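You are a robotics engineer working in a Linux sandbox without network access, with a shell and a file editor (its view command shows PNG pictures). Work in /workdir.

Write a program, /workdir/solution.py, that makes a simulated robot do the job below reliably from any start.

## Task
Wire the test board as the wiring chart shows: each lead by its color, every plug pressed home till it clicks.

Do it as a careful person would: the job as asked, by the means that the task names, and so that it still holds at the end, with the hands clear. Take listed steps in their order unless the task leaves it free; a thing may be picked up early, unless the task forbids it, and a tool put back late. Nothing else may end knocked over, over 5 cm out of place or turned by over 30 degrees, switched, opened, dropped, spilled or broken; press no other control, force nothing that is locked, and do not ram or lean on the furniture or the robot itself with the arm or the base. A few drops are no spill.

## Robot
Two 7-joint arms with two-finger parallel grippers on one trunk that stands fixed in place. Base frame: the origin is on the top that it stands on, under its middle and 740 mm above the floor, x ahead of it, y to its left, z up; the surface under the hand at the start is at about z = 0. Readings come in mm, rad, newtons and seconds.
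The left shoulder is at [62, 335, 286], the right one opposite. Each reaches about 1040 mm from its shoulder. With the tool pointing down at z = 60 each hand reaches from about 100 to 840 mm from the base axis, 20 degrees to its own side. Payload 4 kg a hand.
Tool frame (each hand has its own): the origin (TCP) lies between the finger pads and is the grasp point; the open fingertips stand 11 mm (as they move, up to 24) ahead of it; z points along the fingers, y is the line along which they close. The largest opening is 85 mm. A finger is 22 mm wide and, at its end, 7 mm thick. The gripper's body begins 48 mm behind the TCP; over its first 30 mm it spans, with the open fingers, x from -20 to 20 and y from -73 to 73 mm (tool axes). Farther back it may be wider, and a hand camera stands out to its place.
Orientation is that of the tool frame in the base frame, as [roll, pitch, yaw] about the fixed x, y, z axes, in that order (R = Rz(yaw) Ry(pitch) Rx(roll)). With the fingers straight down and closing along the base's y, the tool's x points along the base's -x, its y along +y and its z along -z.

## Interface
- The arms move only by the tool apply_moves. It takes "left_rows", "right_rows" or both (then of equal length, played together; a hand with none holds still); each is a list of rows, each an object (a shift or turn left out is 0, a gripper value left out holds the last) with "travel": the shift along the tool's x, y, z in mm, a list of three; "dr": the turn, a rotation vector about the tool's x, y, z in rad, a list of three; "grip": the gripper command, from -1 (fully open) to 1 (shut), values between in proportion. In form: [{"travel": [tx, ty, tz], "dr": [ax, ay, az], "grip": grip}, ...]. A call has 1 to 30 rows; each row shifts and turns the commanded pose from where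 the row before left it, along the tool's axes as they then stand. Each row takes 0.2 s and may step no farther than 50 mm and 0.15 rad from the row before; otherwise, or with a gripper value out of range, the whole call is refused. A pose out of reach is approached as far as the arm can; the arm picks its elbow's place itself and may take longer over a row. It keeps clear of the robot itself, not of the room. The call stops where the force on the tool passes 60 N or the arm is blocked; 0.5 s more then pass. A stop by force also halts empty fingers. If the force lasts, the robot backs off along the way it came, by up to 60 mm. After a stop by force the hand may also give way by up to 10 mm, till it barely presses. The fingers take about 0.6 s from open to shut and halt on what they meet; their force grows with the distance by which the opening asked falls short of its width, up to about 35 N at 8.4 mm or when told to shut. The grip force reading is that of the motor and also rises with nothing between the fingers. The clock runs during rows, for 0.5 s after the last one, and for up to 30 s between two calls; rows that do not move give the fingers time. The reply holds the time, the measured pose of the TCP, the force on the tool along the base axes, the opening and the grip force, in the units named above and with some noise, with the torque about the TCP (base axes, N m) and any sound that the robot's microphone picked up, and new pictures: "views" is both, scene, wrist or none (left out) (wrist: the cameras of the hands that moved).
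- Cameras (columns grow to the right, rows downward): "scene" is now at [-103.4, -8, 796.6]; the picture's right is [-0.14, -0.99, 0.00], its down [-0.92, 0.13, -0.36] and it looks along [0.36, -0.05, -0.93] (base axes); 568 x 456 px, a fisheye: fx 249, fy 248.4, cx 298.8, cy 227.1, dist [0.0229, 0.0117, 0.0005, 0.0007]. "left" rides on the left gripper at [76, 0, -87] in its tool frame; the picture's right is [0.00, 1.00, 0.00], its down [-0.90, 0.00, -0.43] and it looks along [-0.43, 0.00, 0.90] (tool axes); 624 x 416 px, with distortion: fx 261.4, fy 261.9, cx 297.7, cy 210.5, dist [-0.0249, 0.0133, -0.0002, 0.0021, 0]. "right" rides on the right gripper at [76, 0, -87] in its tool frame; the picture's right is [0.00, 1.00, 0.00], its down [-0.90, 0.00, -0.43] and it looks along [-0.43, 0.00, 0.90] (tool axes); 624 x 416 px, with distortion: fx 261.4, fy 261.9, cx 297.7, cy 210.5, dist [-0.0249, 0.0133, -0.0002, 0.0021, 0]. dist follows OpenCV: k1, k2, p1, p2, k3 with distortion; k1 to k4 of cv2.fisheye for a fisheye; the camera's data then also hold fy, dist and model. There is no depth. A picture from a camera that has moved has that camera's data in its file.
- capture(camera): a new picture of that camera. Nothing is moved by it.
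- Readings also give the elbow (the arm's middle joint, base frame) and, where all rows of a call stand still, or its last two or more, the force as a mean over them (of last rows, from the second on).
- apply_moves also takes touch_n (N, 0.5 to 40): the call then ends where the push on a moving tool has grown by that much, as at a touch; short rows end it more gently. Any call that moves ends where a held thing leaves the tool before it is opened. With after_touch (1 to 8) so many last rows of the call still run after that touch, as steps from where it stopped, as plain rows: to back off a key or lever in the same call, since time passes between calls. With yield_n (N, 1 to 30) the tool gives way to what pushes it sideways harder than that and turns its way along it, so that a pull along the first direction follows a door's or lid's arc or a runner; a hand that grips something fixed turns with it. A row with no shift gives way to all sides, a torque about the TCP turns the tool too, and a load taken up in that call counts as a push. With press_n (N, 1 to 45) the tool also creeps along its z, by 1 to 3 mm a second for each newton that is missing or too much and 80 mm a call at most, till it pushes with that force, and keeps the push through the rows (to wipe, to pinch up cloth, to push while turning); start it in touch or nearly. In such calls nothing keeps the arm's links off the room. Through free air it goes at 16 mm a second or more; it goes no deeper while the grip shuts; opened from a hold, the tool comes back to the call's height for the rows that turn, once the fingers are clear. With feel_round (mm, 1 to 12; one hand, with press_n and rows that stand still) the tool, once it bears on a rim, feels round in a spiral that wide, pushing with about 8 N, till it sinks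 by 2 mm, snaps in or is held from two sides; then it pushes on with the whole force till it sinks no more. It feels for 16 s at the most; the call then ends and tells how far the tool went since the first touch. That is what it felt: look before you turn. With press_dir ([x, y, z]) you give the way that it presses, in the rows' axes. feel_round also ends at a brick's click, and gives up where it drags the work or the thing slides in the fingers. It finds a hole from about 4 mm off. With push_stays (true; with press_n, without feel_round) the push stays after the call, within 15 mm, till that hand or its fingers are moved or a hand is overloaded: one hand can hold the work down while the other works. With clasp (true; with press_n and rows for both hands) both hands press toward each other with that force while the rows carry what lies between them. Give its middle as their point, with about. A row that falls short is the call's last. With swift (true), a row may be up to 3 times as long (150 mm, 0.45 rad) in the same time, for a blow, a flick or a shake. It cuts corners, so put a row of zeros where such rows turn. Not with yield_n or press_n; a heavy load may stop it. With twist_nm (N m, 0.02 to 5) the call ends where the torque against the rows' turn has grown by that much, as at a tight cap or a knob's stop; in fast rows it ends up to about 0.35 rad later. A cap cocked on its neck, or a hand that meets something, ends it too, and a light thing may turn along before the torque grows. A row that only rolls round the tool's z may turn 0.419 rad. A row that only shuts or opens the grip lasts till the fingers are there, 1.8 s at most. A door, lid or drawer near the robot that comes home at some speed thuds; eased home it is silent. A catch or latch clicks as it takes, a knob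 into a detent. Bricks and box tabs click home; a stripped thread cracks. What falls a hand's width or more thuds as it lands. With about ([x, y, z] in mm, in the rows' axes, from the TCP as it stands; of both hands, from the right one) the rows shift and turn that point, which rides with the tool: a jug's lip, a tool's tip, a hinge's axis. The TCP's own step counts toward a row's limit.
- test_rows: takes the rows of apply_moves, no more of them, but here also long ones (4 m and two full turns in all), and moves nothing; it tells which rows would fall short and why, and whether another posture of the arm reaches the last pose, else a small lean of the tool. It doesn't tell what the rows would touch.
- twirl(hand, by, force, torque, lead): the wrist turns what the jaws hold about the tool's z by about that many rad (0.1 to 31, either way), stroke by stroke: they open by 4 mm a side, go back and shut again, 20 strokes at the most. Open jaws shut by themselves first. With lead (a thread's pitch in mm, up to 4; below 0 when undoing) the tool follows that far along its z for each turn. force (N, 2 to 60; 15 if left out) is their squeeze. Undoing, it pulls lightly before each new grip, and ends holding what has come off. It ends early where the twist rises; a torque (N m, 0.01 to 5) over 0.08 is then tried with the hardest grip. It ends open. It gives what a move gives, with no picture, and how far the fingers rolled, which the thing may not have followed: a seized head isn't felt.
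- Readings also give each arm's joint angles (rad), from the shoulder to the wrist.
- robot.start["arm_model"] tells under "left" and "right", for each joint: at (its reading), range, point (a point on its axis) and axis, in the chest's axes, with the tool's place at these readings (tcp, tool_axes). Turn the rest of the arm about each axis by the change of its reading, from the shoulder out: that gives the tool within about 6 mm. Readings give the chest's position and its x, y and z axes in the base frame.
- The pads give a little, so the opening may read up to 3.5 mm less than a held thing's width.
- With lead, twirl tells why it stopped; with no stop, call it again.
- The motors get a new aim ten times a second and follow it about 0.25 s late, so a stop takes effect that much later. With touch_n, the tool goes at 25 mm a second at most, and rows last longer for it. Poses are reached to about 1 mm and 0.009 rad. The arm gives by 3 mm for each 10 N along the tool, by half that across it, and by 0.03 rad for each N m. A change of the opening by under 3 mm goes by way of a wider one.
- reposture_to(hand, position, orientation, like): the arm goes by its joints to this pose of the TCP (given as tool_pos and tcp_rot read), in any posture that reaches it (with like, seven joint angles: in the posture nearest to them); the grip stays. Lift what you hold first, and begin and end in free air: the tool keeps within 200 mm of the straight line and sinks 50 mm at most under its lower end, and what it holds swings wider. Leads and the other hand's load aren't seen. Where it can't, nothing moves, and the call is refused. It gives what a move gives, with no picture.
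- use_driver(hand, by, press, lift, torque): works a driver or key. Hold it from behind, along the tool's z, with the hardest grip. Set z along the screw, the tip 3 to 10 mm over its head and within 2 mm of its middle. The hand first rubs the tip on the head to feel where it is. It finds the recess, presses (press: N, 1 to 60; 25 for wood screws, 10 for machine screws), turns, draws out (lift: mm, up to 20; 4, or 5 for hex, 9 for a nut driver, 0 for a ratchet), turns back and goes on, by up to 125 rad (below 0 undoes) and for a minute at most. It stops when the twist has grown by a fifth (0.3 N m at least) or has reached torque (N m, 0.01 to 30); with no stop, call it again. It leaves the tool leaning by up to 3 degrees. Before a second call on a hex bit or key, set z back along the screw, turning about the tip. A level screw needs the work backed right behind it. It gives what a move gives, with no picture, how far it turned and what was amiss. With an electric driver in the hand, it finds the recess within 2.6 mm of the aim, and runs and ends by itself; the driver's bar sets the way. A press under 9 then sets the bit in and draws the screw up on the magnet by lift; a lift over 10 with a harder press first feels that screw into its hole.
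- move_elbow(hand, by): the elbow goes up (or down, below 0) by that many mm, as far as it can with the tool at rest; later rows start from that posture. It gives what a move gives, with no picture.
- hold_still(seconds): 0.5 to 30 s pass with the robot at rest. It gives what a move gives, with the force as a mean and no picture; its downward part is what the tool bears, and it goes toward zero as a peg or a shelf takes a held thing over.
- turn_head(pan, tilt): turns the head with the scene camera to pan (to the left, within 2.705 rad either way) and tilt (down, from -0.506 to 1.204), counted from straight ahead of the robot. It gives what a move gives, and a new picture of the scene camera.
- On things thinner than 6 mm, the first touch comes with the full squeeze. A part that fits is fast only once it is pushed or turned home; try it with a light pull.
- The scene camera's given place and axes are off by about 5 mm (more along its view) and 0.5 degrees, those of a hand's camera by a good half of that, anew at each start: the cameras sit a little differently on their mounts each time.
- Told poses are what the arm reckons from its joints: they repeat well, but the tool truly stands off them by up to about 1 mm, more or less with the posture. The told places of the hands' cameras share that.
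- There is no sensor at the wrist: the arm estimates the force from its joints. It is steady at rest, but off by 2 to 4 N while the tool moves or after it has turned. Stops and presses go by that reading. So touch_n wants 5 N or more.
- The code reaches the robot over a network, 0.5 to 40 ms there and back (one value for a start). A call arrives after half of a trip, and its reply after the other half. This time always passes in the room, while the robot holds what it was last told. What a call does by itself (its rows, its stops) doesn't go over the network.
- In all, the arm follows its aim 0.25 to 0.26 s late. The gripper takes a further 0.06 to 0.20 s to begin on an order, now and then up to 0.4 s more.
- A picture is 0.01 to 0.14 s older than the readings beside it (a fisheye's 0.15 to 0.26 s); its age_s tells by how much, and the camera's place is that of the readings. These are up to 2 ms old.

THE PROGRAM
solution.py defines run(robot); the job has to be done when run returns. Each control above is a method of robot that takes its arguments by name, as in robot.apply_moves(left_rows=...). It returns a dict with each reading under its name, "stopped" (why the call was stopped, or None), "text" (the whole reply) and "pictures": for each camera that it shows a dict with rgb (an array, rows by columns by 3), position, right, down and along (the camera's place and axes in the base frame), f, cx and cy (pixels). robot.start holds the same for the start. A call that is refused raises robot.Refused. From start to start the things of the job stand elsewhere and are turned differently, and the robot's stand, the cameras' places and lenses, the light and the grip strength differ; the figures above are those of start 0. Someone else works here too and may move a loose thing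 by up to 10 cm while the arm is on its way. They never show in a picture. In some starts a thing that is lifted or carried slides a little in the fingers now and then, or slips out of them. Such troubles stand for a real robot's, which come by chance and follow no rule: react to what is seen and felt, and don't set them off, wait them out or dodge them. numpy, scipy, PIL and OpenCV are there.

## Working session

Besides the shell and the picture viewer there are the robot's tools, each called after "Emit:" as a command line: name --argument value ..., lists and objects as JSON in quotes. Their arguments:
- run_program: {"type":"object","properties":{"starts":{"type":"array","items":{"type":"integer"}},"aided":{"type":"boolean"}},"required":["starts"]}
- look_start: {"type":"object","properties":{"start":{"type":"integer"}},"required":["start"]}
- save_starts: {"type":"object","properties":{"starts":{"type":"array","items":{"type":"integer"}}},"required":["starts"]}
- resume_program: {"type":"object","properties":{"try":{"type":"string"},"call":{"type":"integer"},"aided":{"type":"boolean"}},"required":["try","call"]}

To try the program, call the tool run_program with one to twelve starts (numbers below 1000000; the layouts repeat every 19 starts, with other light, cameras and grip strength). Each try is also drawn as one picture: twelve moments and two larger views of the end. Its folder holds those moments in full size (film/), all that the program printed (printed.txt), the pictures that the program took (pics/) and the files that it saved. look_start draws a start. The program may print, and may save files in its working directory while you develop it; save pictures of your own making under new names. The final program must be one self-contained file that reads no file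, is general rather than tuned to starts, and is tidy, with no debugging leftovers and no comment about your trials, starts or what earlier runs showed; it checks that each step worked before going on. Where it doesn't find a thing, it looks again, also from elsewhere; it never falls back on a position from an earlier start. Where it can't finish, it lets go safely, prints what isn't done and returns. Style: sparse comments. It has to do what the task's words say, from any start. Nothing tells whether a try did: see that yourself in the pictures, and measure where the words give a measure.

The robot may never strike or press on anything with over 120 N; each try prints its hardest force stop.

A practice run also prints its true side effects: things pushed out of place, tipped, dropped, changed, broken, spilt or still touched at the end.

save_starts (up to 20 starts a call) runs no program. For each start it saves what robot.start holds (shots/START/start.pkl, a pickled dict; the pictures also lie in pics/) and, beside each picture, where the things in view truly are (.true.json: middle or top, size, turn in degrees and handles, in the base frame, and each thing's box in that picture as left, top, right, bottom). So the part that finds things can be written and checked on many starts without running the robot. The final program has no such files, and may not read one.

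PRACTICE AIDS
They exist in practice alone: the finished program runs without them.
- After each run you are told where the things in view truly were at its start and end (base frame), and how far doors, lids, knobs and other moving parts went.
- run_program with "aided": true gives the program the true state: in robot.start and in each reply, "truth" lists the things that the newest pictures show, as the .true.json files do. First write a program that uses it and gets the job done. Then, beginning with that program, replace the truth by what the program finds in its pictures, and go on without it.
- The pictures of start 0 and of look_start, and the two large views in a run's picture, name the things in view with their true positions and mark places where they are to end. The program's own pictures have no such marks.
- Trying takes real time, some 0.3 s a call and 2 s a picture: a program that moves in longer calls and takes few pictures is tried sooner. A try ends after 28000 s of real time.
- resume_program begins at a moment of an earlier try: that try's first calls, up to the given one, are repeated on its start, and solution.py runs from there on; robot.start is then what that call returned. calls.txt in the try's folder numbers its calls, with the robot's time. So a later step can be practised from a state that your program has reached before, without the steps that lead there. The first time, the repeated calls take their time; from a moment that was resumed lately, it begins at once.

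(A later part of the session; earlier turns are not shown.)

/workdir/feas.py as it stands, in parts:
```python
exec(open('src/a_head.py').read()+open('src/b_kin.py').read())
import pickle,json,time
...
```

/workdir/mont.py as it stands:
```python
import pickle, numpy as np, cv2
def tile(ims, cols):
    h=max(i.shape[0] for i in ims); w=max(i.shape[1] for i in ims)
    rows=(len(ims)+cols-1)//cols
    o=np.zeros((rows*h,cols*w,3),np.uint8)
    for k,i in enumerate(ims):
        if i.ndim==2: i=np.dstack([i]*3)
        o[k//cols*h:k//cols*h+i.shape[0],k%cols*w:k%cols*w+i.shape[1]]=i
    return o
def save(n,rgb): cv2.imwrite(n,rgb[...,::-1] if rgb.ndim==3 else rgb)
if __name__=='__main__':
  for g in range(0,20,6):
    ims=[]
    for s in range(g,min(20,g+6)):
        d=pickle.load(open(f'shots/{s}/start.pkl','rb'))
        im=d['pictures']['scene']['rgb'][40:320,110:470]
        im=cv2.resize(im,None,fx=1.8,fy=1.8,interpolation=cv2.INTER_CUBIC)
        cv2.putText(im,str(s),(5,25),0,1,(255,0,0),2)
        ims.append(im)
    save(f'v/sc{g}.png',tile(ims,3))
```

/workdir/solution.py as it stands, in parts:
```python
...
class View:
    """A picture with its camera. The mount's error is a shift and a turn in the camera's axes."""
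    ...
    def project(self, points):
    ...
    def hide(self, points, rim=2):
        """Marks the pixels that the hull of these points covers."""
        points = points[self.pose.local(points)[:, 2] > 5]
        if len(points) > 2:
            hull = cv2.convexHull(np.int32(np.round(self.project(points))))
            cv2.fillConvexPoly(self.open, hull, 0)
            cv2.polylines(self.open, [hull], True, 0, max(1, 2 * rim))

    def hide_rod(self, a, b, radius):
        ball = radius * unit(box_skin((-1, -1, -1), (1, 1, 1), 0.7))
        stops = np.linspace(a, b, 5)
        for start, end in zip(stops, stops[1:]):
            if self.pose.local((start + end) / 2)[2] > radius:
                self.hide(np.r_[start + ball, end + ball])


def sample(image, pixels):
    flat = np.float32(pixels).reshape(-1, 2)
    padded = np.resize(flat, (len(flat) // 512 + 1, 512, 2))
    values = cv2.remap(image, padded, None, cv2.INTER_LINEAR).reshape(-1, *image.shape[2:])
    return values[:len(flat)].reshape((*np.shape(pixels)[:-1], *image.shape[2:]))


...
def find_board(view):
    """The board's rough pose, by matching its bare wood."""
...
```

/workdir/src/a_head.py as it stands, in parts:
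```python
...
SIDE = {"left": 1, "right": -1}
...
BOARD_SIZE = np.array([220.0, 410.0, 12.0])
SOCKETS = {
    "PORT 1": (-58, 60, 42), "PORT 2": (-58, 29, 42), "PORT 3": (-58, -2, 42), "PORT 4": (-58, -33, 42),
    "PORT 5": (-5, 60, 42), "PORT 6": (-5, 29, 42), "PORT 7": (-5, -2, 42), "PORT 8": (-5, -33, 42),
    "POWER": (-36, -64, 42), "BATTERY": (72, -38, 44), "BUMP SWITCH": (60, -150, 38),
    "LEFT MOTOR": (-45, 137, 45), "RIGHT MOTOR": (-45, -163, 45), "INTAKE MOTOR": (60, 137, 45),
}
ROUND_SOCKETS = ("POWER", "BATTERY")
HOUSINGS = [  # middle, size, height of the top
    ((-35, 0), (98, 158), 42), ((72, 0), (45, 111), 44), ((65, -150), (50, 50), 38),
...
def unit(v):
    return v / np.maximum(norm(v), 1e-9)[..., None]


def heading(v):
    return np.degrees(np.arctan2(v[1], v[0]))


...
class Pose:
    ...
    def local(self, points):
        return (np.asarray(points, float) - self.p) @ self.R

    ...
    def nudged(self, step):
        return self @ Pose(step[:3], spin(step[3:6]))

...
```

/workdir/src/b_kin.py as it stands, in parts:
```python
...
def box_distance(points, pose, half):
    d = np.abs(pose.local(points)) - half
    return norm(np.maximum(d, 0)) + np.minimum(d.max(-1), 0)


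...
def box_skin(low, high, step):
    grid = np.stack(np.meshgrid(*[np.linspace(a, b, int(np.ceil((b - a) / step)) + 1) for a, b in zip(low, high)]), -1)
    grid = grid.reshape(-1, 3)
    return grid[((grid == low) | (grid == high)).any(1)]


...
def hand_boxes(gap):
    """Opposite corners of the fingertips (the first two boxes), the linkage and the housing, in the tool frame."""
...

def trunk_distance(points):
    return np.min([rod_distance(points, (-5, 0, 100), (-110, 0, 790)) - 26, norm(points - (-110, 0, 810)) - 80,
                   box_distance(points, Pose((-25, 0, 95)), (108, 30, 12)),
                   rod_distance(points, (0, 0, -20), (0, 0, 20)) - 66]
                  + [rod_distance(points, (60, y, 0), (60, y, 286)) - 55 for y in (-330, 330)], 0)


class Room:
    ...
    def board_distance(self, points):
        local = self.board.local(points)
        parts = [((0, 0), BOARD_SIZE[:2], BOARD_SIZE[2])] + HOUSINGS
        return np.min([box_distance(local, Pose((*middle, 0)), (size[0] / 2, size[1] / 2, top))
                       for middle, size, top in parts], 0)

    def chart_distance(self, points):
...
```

Emit:
run_program --starts '[3,4,5,7,8,9,12,14]' --aided true

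```text
start 3: the program ran to its end; ended at 163 s after 77 calls; force stops 0; side effects: none; picture: runs/011_start3/film.png
truly, at the start (base frame, mm): red lead middle [284.0, -265.0, 3.0]; red plug middle [178.0, -226.0, 7.0], turned -100.0 degrees; red plug middle [171.0, -267.0, 7.0], turned -100.0 degrees; yellow lead middle [303.0, 198.0, 12.0]; yellow plug middle [197.0, 167.0, 7.0], turned -66.0 degrees; yellow plug middle [214.0, 129.0, 7.0], turned -65.0 degrees; green lead middle [286.0, -209.0, 15.0]; green plug middle [207.0, -131.0, 7.0], turned -84.0 degrees; green plug middle [212.0, -173.0, 7.0], turned -83.0 degrees; blue lead middle [362.0, 266.0, 3.0]; blue plug middle [261.0, 322.0, 7.0], turned -109.0 degrees; blue plug middle [248.0, 282.0, 7.0], turned -109.0 degrees; white lead middle [237.0, -455.0, 3.0]; white plug middle [161.0, -369.0, 7.0], turned -128.0 degrees; wiring chart middle [606.0, 21.0, 133.0], turned -91.0 degrees
truly, at the end (base frame, mm): red lead middle [284.0, -265.0, 3.0]; red plug middle [178.0, -226.0, 7.0], turned -100.0 degrees; red plug middle [171.0, -267.0, 7.0], turned -100.0 degrees; yellow lead middle [303.0, 198.0, 12.0]; yellow plug middle [197.0, 167.0, 7.0], turned -66.0 degrees; yellow plug middle [214.0, 129.0, 7.0], turned -65.0 degrees; green lead middle [286.0, -209.0, 15.0]; green plug middle [207.0, -131.0, 7.0], turned -84.0 degrees; green plug middle [212.0, -173.0, 7.0], turned -83.0 degrees; blue lead middle [362.0, 266.0, 3.0]; blue plug middle [261.0, 322.0, 7.0], turned -109.0 degrees; blue plug middle [248.0, 282.0, 7.0], turned -109.0 degrees; white lead middle [237.0, -455.0, 3.0]; white plug middle [161.0, -369.0, 7.0], turned -128.0 degrees; white plug middle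 [135.0, -402.0, 7.0], turned -128.0 degrees; green gear middle [240.0, 550.0, 6.0], turned 46.0 degrees
.562 -2.812] 130.3 0.0
green right [ 237.3 -169.9  108.8] [-0.147  0.483 -1.243  2.468  0.929  0.677  1.426] 147.9 0.1
red right [ 246.6 -280.4   78.1] [-0.52   0.737 -0.841  2.213  0.4    0.904  2.342] 152.7 0.0
red right [ 235.1 -278.3   89.7] [-0.499  0.548 -0.824  2.351  0.356  0.742  2.358] 154.7 0.1
white right [ 195.2 -449.1   78.4] [-1.068  0.609 -0.499  2.232  0.307  0.888  2.8  ] 157.5 0.0
white right [ 185.6 -442.3   89.5] [-1.175  0.466 -0.602  2.375  0.34   0.747  2.765] 159.4 0.1

start 4: the program ran to its end; ended at 145 s after 70 calls; force stops 0; side effects: none; picture: runs/011_start4/film.png
truly, at the start (base frame, mm): red lead middle [274.0, -160.0, 3.0]; red plug middle [158.0, -156.0, 7.0], turned -67.0 degrees; red plug middle [174.0, -194.0, 7.0], turned -67.0 degrees; yellow lead middle [414.0, 317.0, 3.0]; yellow plug middle [301.0, 339.0, 7.0], turned -90.0 degrees; yellow plug middle [301.0, 297.0, 7.0], turned -90.0 degrees; green lead middle [240.0, -137.0, 5.0]; green plug middle [148.0, -68.0, 7.0], turned -113.0 degrees; green plug middle [131.0, -106.0, 7.0], turned -113.0 degrees; blue lead middle [253.0, 349.0, 3.0]; white lead middle [270.0, -377.0, 3.0]; white plug middle [162.0, -337.0, 7.0], turned -100.0 degrees; wiring chart middle [609.0, 88.0, 133.0], turned -86.0 degrees; lift motor middle [325.0, 530.0, 17.0], turned -86.0 degrees
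truly, at the end (base frame, mm): red lead middle [274.0, -160.0, 3.0]; red plug middle [158.0, -156.0, 7.0], turned -67.0 degrees; red plug middle [174.0, -194.0, 7.0], turned -67.0 degrees; yellow lead middle [414.0, 317.0, 3.0]; yellow plug middle [301.0, 339.0, 7.0], turned -90.0 degrees; yellow plug middle [301.0, 297.0, 7.0], turned -90.0 degrees; green lead middle [240.0, -137.0, 5.0]; green plug middle [148.0, -68.0, 7.0], turned -113.0 degrees; green plug middle [131.0, -106.0, 7.0], turned -113.0 degrees; blue lead middle [253.0, 349.0, 3.0]; white lead middle [270.0, -377.0, 3.0]; white plug middle [162.0, -337.0, 7.0], turned -100.0 degrees; white plug middle [155.0, -379.0, 7.0], turned -100.0 degrees; red gear middle [240.0, 555.0, 6.0], turned 97.0 degrees; lift motor middle [325.0, 530.0, 17.0], turned -86.0 degrees; cover plate middle [410.0, 597.0, 20.0], turned -90.0 degrees
.295 -2.864] 112.0 0.1
green right [ 154.4 -117.   109. ] [ 0.449  0.403 -1.03   2.424  0.738  0.667  0.67 ] 125.9 0.1
red right [ 245.7 -165.    78.3] [ 0.058  0.796 -0.817  2.025  0.412  1.04   2.409] 132.4 0.0
red right [ 217.4 -176.5  100.9] [-0.007  0.447 -0.932  2.382  0.504  0.656  2.222] 135.0 0.0
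white right [ 230.9 -393.5   78.8] [-0.775  0.665 -0.688  2.227  0.456  0.946  2.691] 138.4 0.0
white right [ 218.8 -391.    89.7] [-0.916  0.534 -0.822  2.372  0.51   0.81   2.641] 140.3 0.0

start 5: the program ran to its end; ended at 159 s after 79 calls; force stops 0; side effects: none; picture: runs/011_start5/film.png
truly, at the start (base frame, mm): red lead middle [465.0, -241.0, 3.0]; red plug middle [349.0, -245.0, 7.0], turned -70.0 degrees; red plug middle [364.0, -284.0, 7.0], turned -70.0 degrees; yellow lead middle [335.0, 278.0, 14.0]; yellow plug middle [242.0, 307.0, 7.0], turned -122.0 degrees; yellow plug middle [220.0, 272.0, 7.0], turned -122.0 degrees; green lead middle [228.0, -101.0, 3.0]; green plug middle [159.0, -32.0, 7.0], turned -71.0 degrees; green plug middle [172.0, -71.0, 7.0], turned -71.0 degrees; blue lead middle [342.0, 430.0, 3.0]; blue plug middle [229.0, 449.0, 7.0], turned -89.0 degrees; blue plug middle [230.0, 407.0, 7.0], turned -89.0 degrees; white lead middle [287.0, -264.0, 3.0]; white plug middle [197.0, -188.0, 7.0], turned -106.0 degrees; white plug middle [185.0, -228.0, 7.0], turned -106.0 degrees; wiring chart middle [580.0, 8.0, 133.0], turned -86.0 degrees
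truly, at the end (base frame, mm): red lead middle [465.0, -241.0, 3.0]; red plug middle [349.0, -245.0, 7.0], turned -70.0 degrees; yellow lead middle [335.0, 278.0, 14.0]; yellow plug middle [242.0, 307.0, 7.0], turned -122.0 degrees; yellow plug middle [220.0, 272.0, 7.0], turned -122.0 degrees; green lead middle [228.0, -101.0, 3.0]; green plug middle [159.0, -32.0, 7.0], turned -71.0 degrees; green plug middle [172.0, -71.0, 7.0], turned -71.0 degrees; blue lead middle [342.0, 430.0, 3.0]; blue plug middle [229.0, 449.0, 7.0], turned -89.0 degrees; blue plug middle [230.0, 407.0, 7.0], turned -89.0 degrees; white lead middle [287.0, -264.0, 3.0]; white plug middle [197.0, -188.0, 7.0], turned -106.0 degrees; white plug middle [185.0, -228.0, 7.0], turned -106.0 degrees; red gear middle [240.0, 555.0, 6.0], turned 97.0 degrees; lift motor middle [325.0, 530.0, 17.0], turned -86.0 degrees
  1.737 -2.889] 118.9 0.1
green right [197.  -60.7 109. ] [ 2.124  0.635  1.391  2.339 -0.88   0.798 -2.936] 123.8 0.0
red right [ 418.8 -227.8   77.9] [ 0.752  0.834  0.555  1.646 -0.176  1.201 -2.52 ] 130.1 0.1
red right [ 388.8 -274.   108.9] [ 0.654  0.377  0.646  2.257 -0.49   0.548 -2.431] 133.4 0.0
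white right [ 260.3 -248.3   77.5] [ 0.723  0.698  0.852  2.215 -0.653  1.087 -2.784] 137.6 0.0
white right [ 231.3 -239.9  101.2] [-0.585  0.607 -1.316  2.47   0.763  0.735  1.525] 153.5 0.1

start 7: the program ran to its end; ended at 149 s after 71 calls; force stops 0; side effects: none; picture: runs/011_start7/film.png
truly, at the start (base frame, mm): red lead middle [268.0, -340.0, 3.0]; red plug middle [167.0, -286.0, 7.0], turned -105.0 degrees; red plug middle [155.0, -327.0, 7.0], turned -107.0 degrees; yellow lead middle [234.0, 198.0, 3.0]; yellow plug middle [142.0, 229.0, 7.0], turned -126.0 degrees; yellow plug middle [117.0, 195.0, 7.0], turned -126.0 degrees; green lead middle [366.0, -311.0, 3.0]; green plug middle [268.0, -248.0, 7.0], turned -114.0 degrees; green plug middle [255.0, -288.0, 7.0], turned -112.0 degrees; blue lead middle [391.0, 325.0, 3.0]; blue plug middle [285.0, 370.0, 7.0], turned -103.0 degrees; blue plug middle [276.0, 329.0, 7.0], turned -103.0 degrees; white lead middle [410.0, -393.0, 3.0]; white plug middle [296.0, -411.0, 7.0], turned -70.0 degrees; white plug middle [310.0, -451.0, 7.0], turned -70.0 degrees; wiring chart middle [615.0, -119.0, 133.0], turned -93.0 degrees
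truly, at the end (base frame, mm): red lead middle [268.0, -340.0, 3.0]; red plug middle [167.0, -286.0, 7.0], turned -105.0 degrees; red plug middle [155.0, -327.0, 7.0], turned -107.0 degrees; yellow lead middle [234.0, 198.0, 3.0]; yellow plug middle [142.0, 229.0, 7.0], turned -126.0 degrees; yellow plug middle [117.0, 195.0, 7.0], turned -126.0 degrees; green lead middle [366.0, -311.0, 3.0]; green plug middle [268.0, -248.0, 7.0], turned -114.0 degrees; green plug middle [255.0, -288.0, 7.0], turned -112.0 degrees; blue lead middle [391.0, 325.0, 3.0]; blue plug middle [285.0, 370.0, 7.0], turned -103.0 degrees; blue plug middle [276.0, 329.0, 7.0], turned -103.0 degrees; white lead middle [410.0, -393.0, 3.0]; white plug middle [296.0, -411.0, 7.0], turned -70.0 degrees; white plug middle [310.0, -451.0, 7.0], turned -70.0 degrees; green gear middle [240.0, 550.0, 6.0], turned 46.0 degrees
.18  -2.78 ] 128.8 0.1
green right [ 298.6 -306.6  101.2] [ 0.764  0.422  0.963  2.372 -0.571  0.735 -2.882] 131.6 0.0
red right [ 229.6 -350.3   77.3] [ 0.311  0.614  0.703  2.3   -0.426  0.913 -2.688] 134.2 0.0
red right [ 217.8 -347.2   88.6] [ 0.314  0.419  0.649  2.445 -0.361  0.73  -2.793] 136.2 0.0
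white right [ 383.9 -424.9   77.5] [ 0.058  0.721  0.241  1.798  0.084  1.072 -2.69 ] 139.3 0.0
white right [ 335.6 -442.4  108.3] [-0.431  0.291  0.033  2.323 -0.161  0.475 -2.187] 142.5 0.0

start 8: the program ran to its end; ended at 162 s after 78 calls; force stops 0; side effects: none; picture: runs/011_start8/film.png
truly, at the start (base frame, mm): red lead middle [449.0, -268.0, 3.0]; red plug middle [336.0, -256.0, 7.0], turned -86.0 degrees; red plug middle [339.0, -298.0, 7.0], turned -86.0 degrees; yellow lead middle [234.0, 291.0, 3.0]; yellow plug middle [134.0, 256.0, 7.0], turned -77.0 degrees; yellow plug middle [143.0, 215.0, 7.0], turned -77.0 degrees; green lead middle [306.0, -234.0, 3.0]; green plug middle [222.0, -155.0, 7.0], turned -123.0 degrees; green plug middle [199.0, -190.0, 7.0], turned -123.0 degrees; blue lead middle [256.0, 462.0, 3.0]; white lead middle [315.0, -308.0, 3.0]; white plug middle [219.0, -258.0, 7.0], turned -65.0 degrees; white plug middle [237.0, -296.0, 7.0], turned -65.0 degrees; wiring chart middle [614.0, 118.0, 133.0], turned -90.0 degrees; lift motor middle [325.0, 530.0, 17.0], turned -86.0 degrees
truly, at the end (base frame, mm): red lead middle [449.0, -268.0, 3.0]; yellow lead middle [234.0, 291.0, 3.0]; yellow plug middle [134.0, 256.0, 7.0], turned -77.0 degrees; yellow plug middle [143.0, 215.0, 7.0], turned -77.0 degrees; green lead middle [306.0, -234.0, 3.0]; green plug middle [222.0, -155.0, 7.0], turned -123.0 degrees; green plug middle [199.0, -190.0, 7.0], turned -123.0 degrees; blue lead middle [256.0, 462.0, 3.0]; blue plug middle [144.0, 436.0, 7.0], turned -66.0 degrees; blue plug middle [161.0, 398.0, 7.0], turned -66.0 degrees; white lead middle [315.0, -308.0, 3.0]; white plug middle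 [219.0, -258.0, 7.0], turned -65.0 degrees; white plug middle [237.0, -296.0, 7.0], turned -65.0 degrees; red gear middle [240.0, 555.0, 6.0], turned 97.0 degrees; lift motor middle [325.0, 530.0, 17.0], turned -86.0 degrees; cover plate middle [410.0, 597.0, 20.0], turned -90.0 degrees
.183 -2.817] 124.3 0.0
green right [ 238.5 -214.5  101.4] [-0.511  0.614 -1.299  2.443  0.768  0.703  1.182] 139.6 0.1
red right [ 415.8 -291.3   78.5] [-0.377  0.963 -0.833  1.62   0.531  1.353  2.585] 145.9 0.0
red right [ 364.3 -295.4  108.9] [-0.611  0.464 -0.937  2.3    0.737  0.588  2.323] 150.4 0.0
white right [ 306.5 -262.6   78.5] [-0.199  0.799 -0.787  1.986  0.527  1.141  2.653] 153.5 0.0
white right [ 278.4 -275.5  101.3] [-0.457  0.463 -0.935  2.36   0.576  0.709  2.651] 156.2 0.0

start 9: the program ran to its end; ended at 177 s after 81 calls; force stops 0; side effects: none; picture: runs/011_start9/film.png
truly, at the start (base frame, mm): red lead middle [229.0, -326.0, 3.0]; red plug middle [130.0, -274.0, 7.0], turned -69.0 degrees; red plug middle [145.0, -314.0, 7.0], turned -69.0 degrees; yellow lead middle [285.0, 173.0, 3.0]; yellow plug middle [171.0, 191.0, 7.0], turned -88.0 degrees; yellow plug middle [172.0, 149.0, 7.0], turned -88.0 degrees; green lead middle [398.0, -299.0, 3.0]; green plug middle [281.0, -288.0, 7.0], turned -76.0 degrees; green plug middle [291.0, -329.0, 7.0], turned -76.0 degrees; blue lead middle [192.0, 159.0, 5.0]; blue plug middle [76.0, 151.0, 7.0], turned -71.0 degrees; blue plug middle [90.0, 111.0, 7.0], turned -71.0 degrees; white lead middle [267.0, -431.0, 3.0]; wiring chart middle [524.0, -48.0, 133.0], turned -89.0 degrees
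truly, at the end (base frame, mm): red lead middle [229.0, -326.0, 3.0]; red plug middle [130.0, -274.0, 7.0], turned -69.0 degrees; red plug middle [145.0, -314.0, 7.0], turned -69.0 degrees; yellow lead middle [285.0, 173.0, 3.0]; yellow plug middle [171.0, 191.0, 7.0], turned -88.0 degrees; yellow plug middle [172.0, 149.0, 7.0], turned -88.0 degrees; green lead middle [398.0, -299.0, 3.0]; green plug middle [281.0, -288.0, 7.0], turned -76.0 degrees; green plug middle [291.0, -329.0, 7.0], turned -76.0 degrees; blue lead middle [192.0, 159.0, 5.0]; blue plug middle [76.0, 151.0, 7.0], turned -71.0 degrees; blue plug middle [90.0, 111.0, 7.0], turned -71.0 degrees; white lead middle [267.0, -431.0, 3.0]; white plug middle [154.0, -450.0, 7.0], turned -70.0 degrees; white plug middle [168.0, -489.0, 7.0], turned -70.0 degrees; brass pinion middle [270.0, 510.0, 12.0], turned 29.0 degrees
.229 -2.721] 148.5 0.1
green right [ 316.6 -321.7  109.4] [ 0.456  0.218  0.538  2.477 -0.356  0.414 -2.506] 153.1 0.0
red right [ 246.7 -273.6   96.2] [ 0.745  0.728  0.602  2.053 -0.255  1.183 -2.724] 157.8 0.1
red right [ 225.8 -318.3   73.8] [ 0.496  0.66   0.684  2.274 -0.414  0.946 -2.667] 161.2 0.1
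white right [ 240.5 -461.2   78.3] [ 0.122  0.579  0.515  2.255  0.058  0.747 -2.475] 164.0 0.0
white right [ 211.9 -471.4  101.5] [-0.929  0.262 -0.38   2.47   0.38   0.539 -2.574] 168.9 0.1

start 12: the program ran to its end; ended at 138 s after 71 calls; force stops 0; side effects: none; picture: runs/011_start12/film.png
truly, at the start (base frame, mm): red lead middle [291.0, -208.0, 3.0]; red plug middle [177.0, -206.0, 7.0], turned -80.0 degrees; red plug middle [184.0, -248.0, 7.0], turned -80.0 degrees; yellow lead middle [237.0, 213.0, 13.0]; yellow plug middle [161.0, 285.0, 7.0], turned -119.0 degrees; yellow plug middle [141.0, 249.0, 7.0], turned -119.0 degrees; green lead middle [514.0, -171.0, 3.0]; green plug middle [401.0, -151.0, 7.0], turned -90.0 degrees; green plug middle [401.0, -193.0, 7.0], turned -90.0 degrees; blue lead middle [359.0, 356.0, 3.0]; blue plug middle [244.0, 352.0, 7.0], turned -78.0 degrees; blue plug middle [253.0, 311.0, 7.0], turned -78.0 degrees; white lead middle [326.0, -357.0, 3.0]; white plug middle [224.0, -304.0, 7.0], turned -107.0 degrees; white plug middle [212.0, -344.0, 7.0], turned -107.0 degrees; wiring chart middle [598.0, 129.0, 133.0], turned -95.0 degrees
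truly, at the end (base frame, mm): red lead middle [291.0, -208.0, 3.0]; red plug middle [177.0, -206.0, 7.0], turned -80.0 degrees; red plug middle [184.0, -248.0, 7.0], turned -80.0 degrees; yellow lead middle [237.0, 213.0, 13.0]; yellow plug middle [161.0, 285.0, 7.0], turned -119.0 degrees; yellow plug middle [141.0, 249.0, 7.0], turned -119.0 degrees; green lead middle [514.0, -171.0, 3.0]; blue lead middle [359.0, 356.0, 3.0]; blue plug middle [244.0, 352.0, 7.0], turned -78.0 degrees; blue plug middle [253.0, 311.0, 7.0], turned -78.0 degrees; white lead middle [326.0, -357.0, 3.0]; white plug middle [224.0, -304.0, 7.0], turned -107.0 degrees; white plug middle [212.0, -344.0, 7.0], turned -107.0 degrees; red gear middle [240.0, 555.0, 6.0], turned 97.0 degrees; lift motor middle [325.0, 530.0, 17.0], turned -86.0 degrees; cover plate middle [410.0, 597.0, 20.0], turned -90.0 degrees
.607 -2.841] 103.3 0.1
green right [ 428.  -192.   108.6] [ 1.068  0.592  0.983  2.08  -0.723  0.749 -2.789] 108.0 0.0
red right [ 260.7 -233.7   77.7] [ 0.822  0.663  0.675  2.143 -0.45   1.025 -2.773] 111.6 0.0
red right [ 230.4 -239.   100.4] [-0.494  0.613 -1.297  2.45   0.773  0.785  1.904] 128.0 0.1
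white right [ 286.8 -366.    77.6] [-0.764  0.778 -0.808  2.07   0.454  1.045  2.491] 131.2 0.0
white right [ 258.1 -356.9  101.2] [-0.949  0.445 -1.007  2.429  0.555  0.667  2.34 ] 133.7 0.0

start 14: the program ran to its end; ended at 162 s after 76 calls; force stops 0; side effects: none; picture: runs/011_start14/film.png
truly, at the start (base frame, mm): red lead middle [495.0, -347.0, 3.0]; red plug middle [380.0, -333.0, 7.0], turned -67.0 degrees; red plug middle [396.0, -372.0, 7.0], turned -67.0 degrees; yellow lead middle [240.0, 295.0, 3.0]; yellow plug middle [135.0, 247.0, 7.0], turned -55.0 degrees; yellow plug middle [160.0, 212.0, 7.0], turned -55.0 degrees; green lead middle [302.0, -252.0, 3.0]; green plug middle [186.0, -241.0, 7.0], turned -79.0 degrees; green plug middle [194.0, -283.0, 7.0], turned -79.0 degrees; blue lead middle [446.0, 356.0, 3.0]; blue plug middle [336.0, 325.0, 7.0], turned -64.0 degrees; blue plug middle [354.0, 287.0, 7.0], turned -64.0 degrees; white lead middle [322.0, -539.0, 3.0]; white plug middle [248.0, -451.0, 7.0], turned -129.0 degrees; wiring chart middle [592.0, -113.0, 133.0], turned -83.0 degrees
truly, at the end (base frame, mm): red lead middle [495.0, -347.0, 3.0]; yellow lead middle [240.0, 295.0, 3.0]; yellow plug middle [135.0, 247.0, 7.0], turned -55.0 degrees; yellow plug middle [160.0, 212.0, 7.0], turned -55.0 degrees; green lead middle [302.0, -252.0, 3.0]; green plug middle [186.0, -241.0, 7.0], turned -79.0 degrees; green plug middle [194.0, -283.0, 7.0], turned -79.0 degrees; blue lead middle [446.0, 356.0, 3.0]; blue plug middle [336.0, 325.0, 7.0], turned -64.0 degrees; white lead middle [322.0, -539.0, 3.0]; white plug middle [248.0, -451.0, 7.0], turned -129.0 degrees; white plug middle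 [221.0, -484.0, 7.0], turned -129.0 degrees; green gear middle [240.0, 550.0, 6.0], turned 46.0 degrees; brass pinion middle [320.0, 560.0, 12.0], turned 29.0 degrees; black pinion middle [320.0, 500.0, 6.0], turned 80.0 degrees; red gear middle [240.0, 455.0, 6.0], turned 97.0 degrees
.002 -2.723] 126.2 0.1
green right [ 241.7 -273.1  100.5] [-0.646  0.62  -1.304  2.452  0.789  0.813  2.054] 142.9 0.1
red right [ 453.  -346.9   92.8] [-0.559  0.939 -1.04   1.709  0.81   1.321  2.789] 146.5 0.0
red right [ 421.7 -360.7  109.1] [-0.894  0.696 -1.131  2.115  0.883  0.806  2.77 ] 149.5 0.0
white right [ 282.9 -532.9   77.3] [-1.098  0.791 -0.583  1.829  0.379  1.166  2.777] 153.8 0.0
white right [ 243.1 -500.9  108.6] [-1.239  0.246 -0.552  2.464  0.323  0.398  2.876] 157.6 0.0
```

```bash
cd /workdir; cat runs/011*/printed.txt | cut -c1-300 | grep -v '^ *$' | grep -v -E '^(side|board|chart|blue|yellow|green|red|white) (left|right)|^\{|^\['; cat > data.py <<'E'
import pickle,glob,numpy as np,cv2
from mont import tile,save
def load(s):
    f=sorted(glob.glob(f'runs/01[01]_start{s}/log.pkl'))[-1]
    return pickle.load(open(f,'rb'))
STARTS=[1,2,3,4,5,6,7,8,9,10,12,14]
def pic(r): return list(r['pictures'].values())[0]
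def hand(r): return list(r['pictures'])[0]
E
python - <<'E'
from data import *
st,log=load(1)
ims=[]
for r in log:
    im=pic(r)['rgb'].copy(); cv2.putText(im,r['tag']+' '+hand(r),(5,20),0,.6,(255,0,255),2); ims.append(cv2.resize(im,None,fx=.64,fy=.64,interpolation=cv2.INTER_AREA))
save('v/a.png',tile(ims[1:],5))
E
```

```text
 -1.051e+00] 51.8 0.0
```

View /workdir/v/a.png

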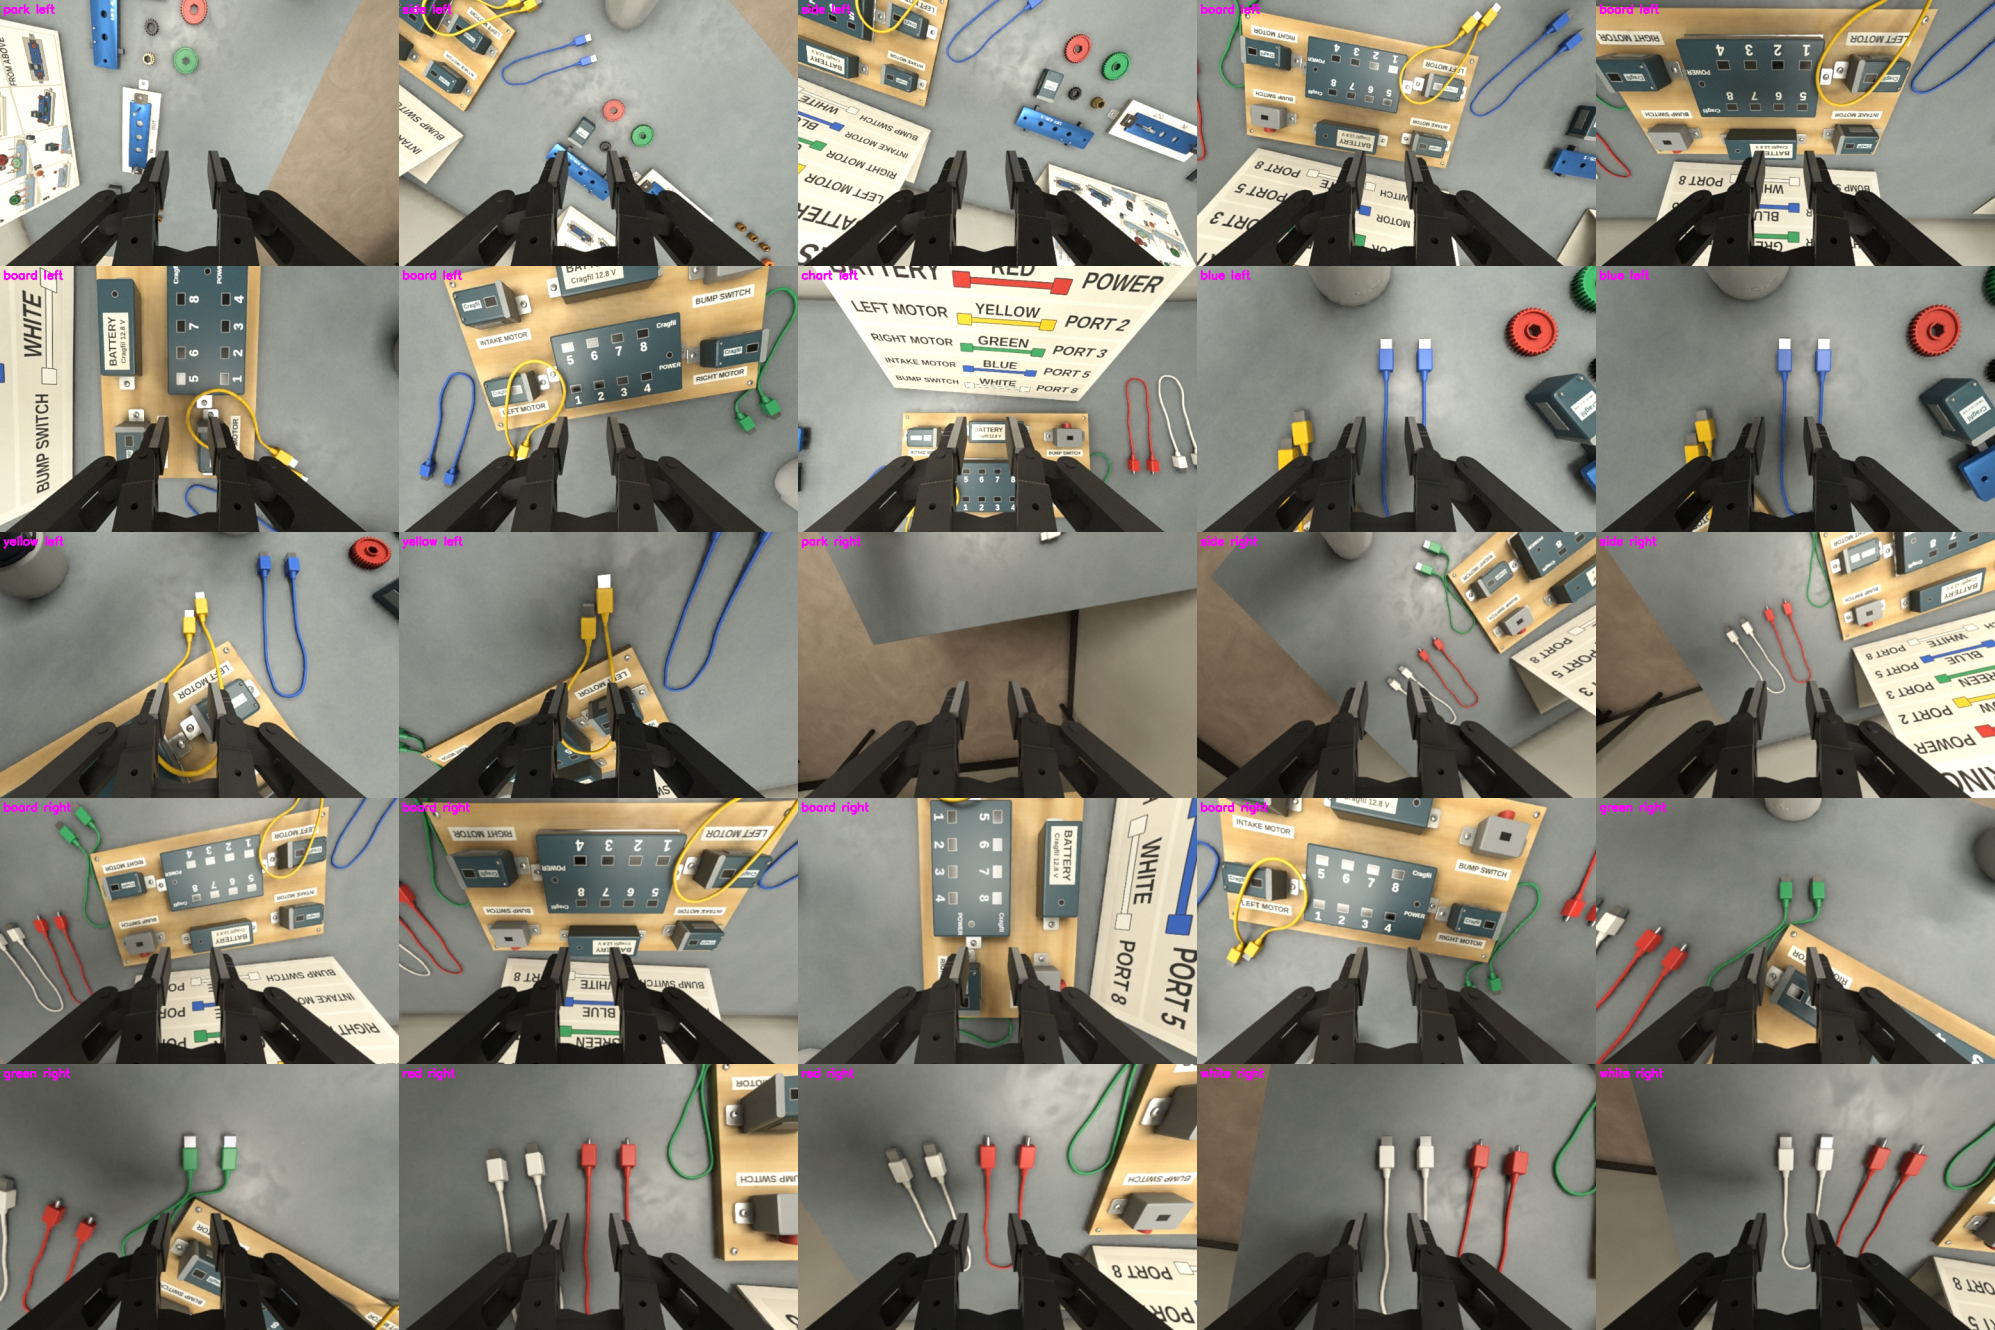

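```bash
cd /workdir
cat > build.sh <<'E'
#!/bin/sh
cd /workdir; cat src/*.py > sol.py; cat sol.py $@ > solution.py
E
chmod +x build.sh
cat > src/d_board.py <<'E'


def outline(middle, size, z, step, margin):
    """Points round a level rectangle, and the outward direction at each."""
    points, outward = [], []
    for normal in (X, Y, -X, -Y):
        along = np.cross(Z, normal)
        half, out = abs(along[:2]) @ size / 2 - margin, abs(normal[:2]) @ size / 2
        for s in np.linspace(-half, half, int(2 * half / step) + 2):
            points.append((*middle, z) + out * normal + s * along)
            outward.append(normal)
    return np.array(points), np.array(outward)


def find_steps(view, image, points, tangents, outward, span, signed=True):
    """Where the image falls most steeply near each point of an edge: pixels, their outward normals, how clear each is."""
    pixels = view.project(points)
    normals = unit(view.project(points + tangents) - pixels)[:, ::-1] * (1, -1)
    normals *= np.sign(((view.project(points + outward) - pixels) * normals).sum(1))[:, None]
    offsets = np.arange(-span - 1.25, span + 1.3, 0.25)
    lines = pixels[:, None] + offsets[:, None] * normals[:, None]
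    profile = sample(image, lines)
    fall = profile[:, :-8] - profile[:, 8:]
    fall = fall if signed else abs(fall)
    k = np.clip(fall.argmax(1), 1, fall.shape[1] - 2)
    before, peak, after = (fall[np.arange(len(k)), k + d] for d in (-1, 0, 1))
    offset = offsets[k + 4] + 0.125 * np.clip((before - after) / np.minimum(before + after - 2 * peak, -1e-6), -2, 2)
    seen = (sample(view.open, lines).min(1) > 0.99) & (peak >= np.maximum(before, after))
    return pixels + offset[:, None] * normals, normals, peak * seen


def board_steps(view, board, span):
    """Edges of the board as seen in one view: points in the board's frame, pixels and normals."""
    eye = board.local(view.pose.p)
    shade = np.log(view.rgb.mean(2) + 25)
    warmth = (view.rgb[..., 0] - view.rgb[..., 2]) / 60
    rim, outward = outline((0, 0), BOARD_SIZE[:2], BOARD_SIZE[2], 12, 8)
    rim[((eye - rim) * outward).sum(1) > 0, 2] = 0
    groups = [(warmth, rim, outward, True)]
    groups += [(-warmth, *outline(middle, LABEL_SIZE, BOARD_SIZE[2], 9, 3), True) for middle in LABELS]
    if span < 4:
        groups += [(shade, *outline(at[:2], SOCKET_MOUTH, at[2], 2.5, 2.5), False)
                   for name, at in SOCKETS.items() if name not in ROUND_SOCKETS]
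    found = []
    for image, points, outward, signed in groups:
        pixels, normals, clear = find_steps(view, image, board(points), np.cross(Z, outward) @ board.R.T,
                                            outward @ board.R.T, span, signed)
        sight = points[:, None] + unit(eye - points)[:, None] * np.arange(6, 70, 5)[:, None]
        keep = (clear > 0.1) & (housing_distance(sight).min(1) > 2)
        found.append((points[keep], pixels[keep], normals[keep]))
    return [np.concatenate(part) for part in zip(*found)]


def calibrate(views, board):
    """The board's pose and the error of a hand camera's mount, from several of its views, and the misfit in pixels."""
    def apply(state):
        for view in views:
            view.pose = view.told.nudged(state[:6])
        return board.nudged([*state[6:9], 0, 0, state[9]])

    def misses(state):
        pose = apply(state)
        return np.concatenate([((view.project(pose(points)) - pixels) * normals).sum(1)
                               for view, (points, pixels, normals) in zip(views, steps)] + [state / spread])

    spread = np.array([4, 4, 5, 0.01, 0.01, 0.01, 30, 30, 0.4, 0.1])
    state = np.zeros(10)
    for span in (14, 9, 5, 3, 2, 2):
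        pose = apply(state)
        steps = [board_steps(view, pose, span) for view in views]
        fit = least_squares(misses, state, loss="soft_l1", f_scale=span / 4, x_scale=spread)
        state = fit.x
    return apply(state), state[:6], np.median(abs(fit.fun))
E
python - <<'E'
s=open('src/a_head.py').read()
s=s.replace('''HOUSINGS = [''','''SOCKET_MOUTH = np.array([9.2, 13.2])
LABELS, LABEL_SIZE = [(x, y) for x in (-81, 24) for y in (-150, 150)], np.array([15.0, 78.0])
HOUSINGS = [''')
open('src/a_head.py','w').write(s)
s=open('src/b_kin.py').read()
s=s.replace('''def trunk_distance(''','''def housing_distance(points):
    return np.min([box_distance(points, Pose((*middle, 0)), (size[0] / 2, size[1] / 2, top))
                   for middle, size, top in HOUSINGS], 0)


def trunk_distance(''')
s=s.replace('''        parts = [((0, 0), BOARD_SIZE[:2], BOARD_SIZE[2])] + HOUSINGS
        return np.min([box_distance(local, Pose((*middle, 0)), (size[0] / 2, size[1] / 2, top))
                       for middle, size, top in parts], 0)
''','''        return np.minimum(housing_distance(local), box_distance(points, self.board, BOARD_SIZE * (0.5, 0.5, 1)))
''')
open('src/b_kin.py','w').write(s)
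E
./build.sh
cat >> data.py <<'E'
from sol import *
np.set_printoptions(precision=2,suppress=True,linewidth=170)
def toolpose(r,h): return Pose(r[h+'_tool_pos'],Rotation.from_euler('xyz',r[h+'_tcp_rot']).as_matrix())
def mkview(r,mount=np.zeros(6),h=None):
    h=h or hand(r); v=View(r['pictures'][h],mount)
    if h!='scene':
        for low,high in hand_boxes(np.clip(r[h+'_finger_gap'],0,85)): v.hide(toolpose(r,h)(box_skin(low,high,200)))
        for y in (-330,330): v.hide_rod((60,y,0),(60,y,286),54)
    return v
E
cat > t_cal.py <<'E'
from data import *
import time
out={}
for s in STARTS:
    st,log=load(s)
    B=find_board(mkview(log[0]))
    for h in SIDE:
        vs=[mkview(r) for r in log if hand(r)==h and r['tag'] in('board',)]
        t=time.process_time()
        b,m,e=calibrate(vs,B); out[s,h]=(b.p,b.R,m)
        print(s,h[0],b.p,round(heading(b.R[:,0]),2),m[:3],np.degrees(m[3:]),round(e,2),round(time.process_time()-t,1))
pickle.dump(out,open('cal.pkl','wb'))
E
python t_cal.py
```

```text
1 l [359.52 -19.    -0.08] -0.59 [1.57 1.29 0.25] [-0.03  0.06  0.28] 0.57 0.7
1 r [359.4  -20.23  -0.2 ] -0.02 [-0.22  1.82  1.47] [-0.3   0.24 -0.1 ] 0.69 0.7
2 l [359.51 -19.17   0.19] -0.26 [ 1.77 -1.08  4.98] [-0.02  0.05  0.31] 0.53 0.9
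2 r [360.49 -21.4    0.04] -0.04 [-1.45 -0.8   8.5 ] [ 0.29 -0.01  0.15] 0.69 0.8
3 l [359.3  -20.52  -0.84] 0.13 [0.22 1.52 0.29] [-0.14 -0.3  -0.27] 0.73 0.8
3 r [362.2  -18.3   -0.84] 0.25 [ 4.05  1.5  -1.36] [-0.05  0.2  -0.02] 0.65 0.8
4 l [359.54  78.92  -0.74] 0.08 [ 3.27 -1.71 -3.93] [-0.17  0.12 -0.12] 0.64 0.6
4 r [360.08  80.78  -0.84] -0.01 [-4.17 -1.18  0.56] [-0.38 -0.22  0.18] 0.7 0.8
5 l [359.09  80.92  -0.45] -0.08 [ 0.09  0.71 -2.74] [0.03 0.1  0.23] 0.6 0.8
5 r [359.09  77.6    0.77] 0.23 [-1.55 -0.17 -2.32] [-0.06  0.1  -0.19] 0.63 0.7
6 l [259.94 -68.54  -0.15] 0.05 [ 1.9   2.97 -1.18] [-0.23 -0.04  0.14] 0.56 0.6
6 r [259.61 -71.32   1.2 ] -0.13 [0.34 1.27 3.72] [-0.15  0.02  0.37] 0.78 0.7
7 l [360.06 -19.47   0.01] 0.44 [-2.25 -0.36  2.7 ] [ 0.01  0.17 -0.23] 0.53 0.7
7 r [359.25 -18.11  -0.7 ] 0.06 [ 0.65 -0.16  2.48] [-0.29  0.15  0.09] 0.65 0.7
8 l [358.61  79.8    0.19] -0.05 [-0.77  3.01 -2.7 ] [ 0.02 -0.    0.24] 0.76 0.9
8 r [360.95  78.88   0.18] -0.13 [ 0.51 -0.01 -1.65] [-0.    0.13  0.07] 0.65 0.9
9 l [310.04 -69.78  -1.23] 0.16 [ 4.62 -2.85  0.9 ] [-0.17  0.16 -0.08] 0.58 0.8
9 r [310.27 -71.1   -2.85] 0.63 [-1.24  0.49  3.07] [ 0.17  0.27 -0.23] 0.67 0.6
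10 l [361.25  79.27  -0.94] -0.05 [-1.14 -0.26 -0.18] [-0.28  0.28  0.01] 0.52 0.6
10 r [359.54  80.71   0.61] 0.12 [ 0.16 -3.28 -2.83] [-0.55 -0.12  0.04] 0.73 0.7
12 l [360.36  80.2   -0.63] -0.14 [-0.18 -0.68 -3.32] [ 0.11 -0.01  0.16] 0.54 0.6
12 r [360.1   78.67  -0.39] -0.02 [ 0.45  2.35 -2.1 ] [-0.02  0.25  0.12] 0.66 0.7
14 l [360.84 -20.03  -0.78] -0.15 [ 0.97 -2.06 -0.48] [-0.06 -0.11  0.36] 0.54 0.6
14 r [359.66 -21.41  -0.03] -0.11 [-1.82  2.17  1.74] [-0.25  0.04 -0.01] 0.72 0.7
```

```bash
cd /workdir && cat > t_ortho.py <<'E'
from data import *
cal=pickle.load(open('cal.pkl','rb'))
res=0.25
i,j=np.mgrid[0:960,0:1720]
P=np.stack([120-i*res,215-j*res,np.full(i.shape,12.)],-1)
for m,s,t in HOUSINGS: P[(abs(P[...,:2]-m)<np.array(s)/2+1).all(-1),2]=t
ims=[]
for s in [2,4,8,10,14]:
    st,log=load(s)
    for r in log:
        if r['tag']=='board':
            p,R,m=cal[s,hand(r)]; v=mkview(r,m); W=Pose(p,R)(P); px=v.project(W)
            c=sample(v.rgb,px); ok=sample(v.open,px)>.99
            ims.append((np.uint8(c),ok))
acc=sum(c*ok[...,None].astype(np.float32) for c,ok in ims)/np.maximum(sum(ok.astype(np.float32) for c,ok in ims),1)[...,None]
o=np.uint8(acc).copy()
def rect(m,s,c):
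    a=(np.array([215-m[1],120-m[0]])-np.array(s[::-1])/2)/res; b=a+np.array(s[::-1])/res
    for x in (a[0],b[0]):
        for y in (a[1],b[1]): cv2.drawMarker(o,(int(round(x)),int(round(y))),c,cv2.MARKER_CROSS,9)
rect((0,0),BOARD_SIZE[:2],(255,0,0))
for m in LABELS: rect(m,LABEL_SIZE,(255,0,0))
for m,s,t in HOUSINGS: rect(m,s,(255,0,255))
for n,a in SOCKETS.items(): rect(a[:2],SOCKET_MOUTH,(255,0,0))
save('v/a.png',o)
E
python t_ortho.py
```

```text
(no output)
```

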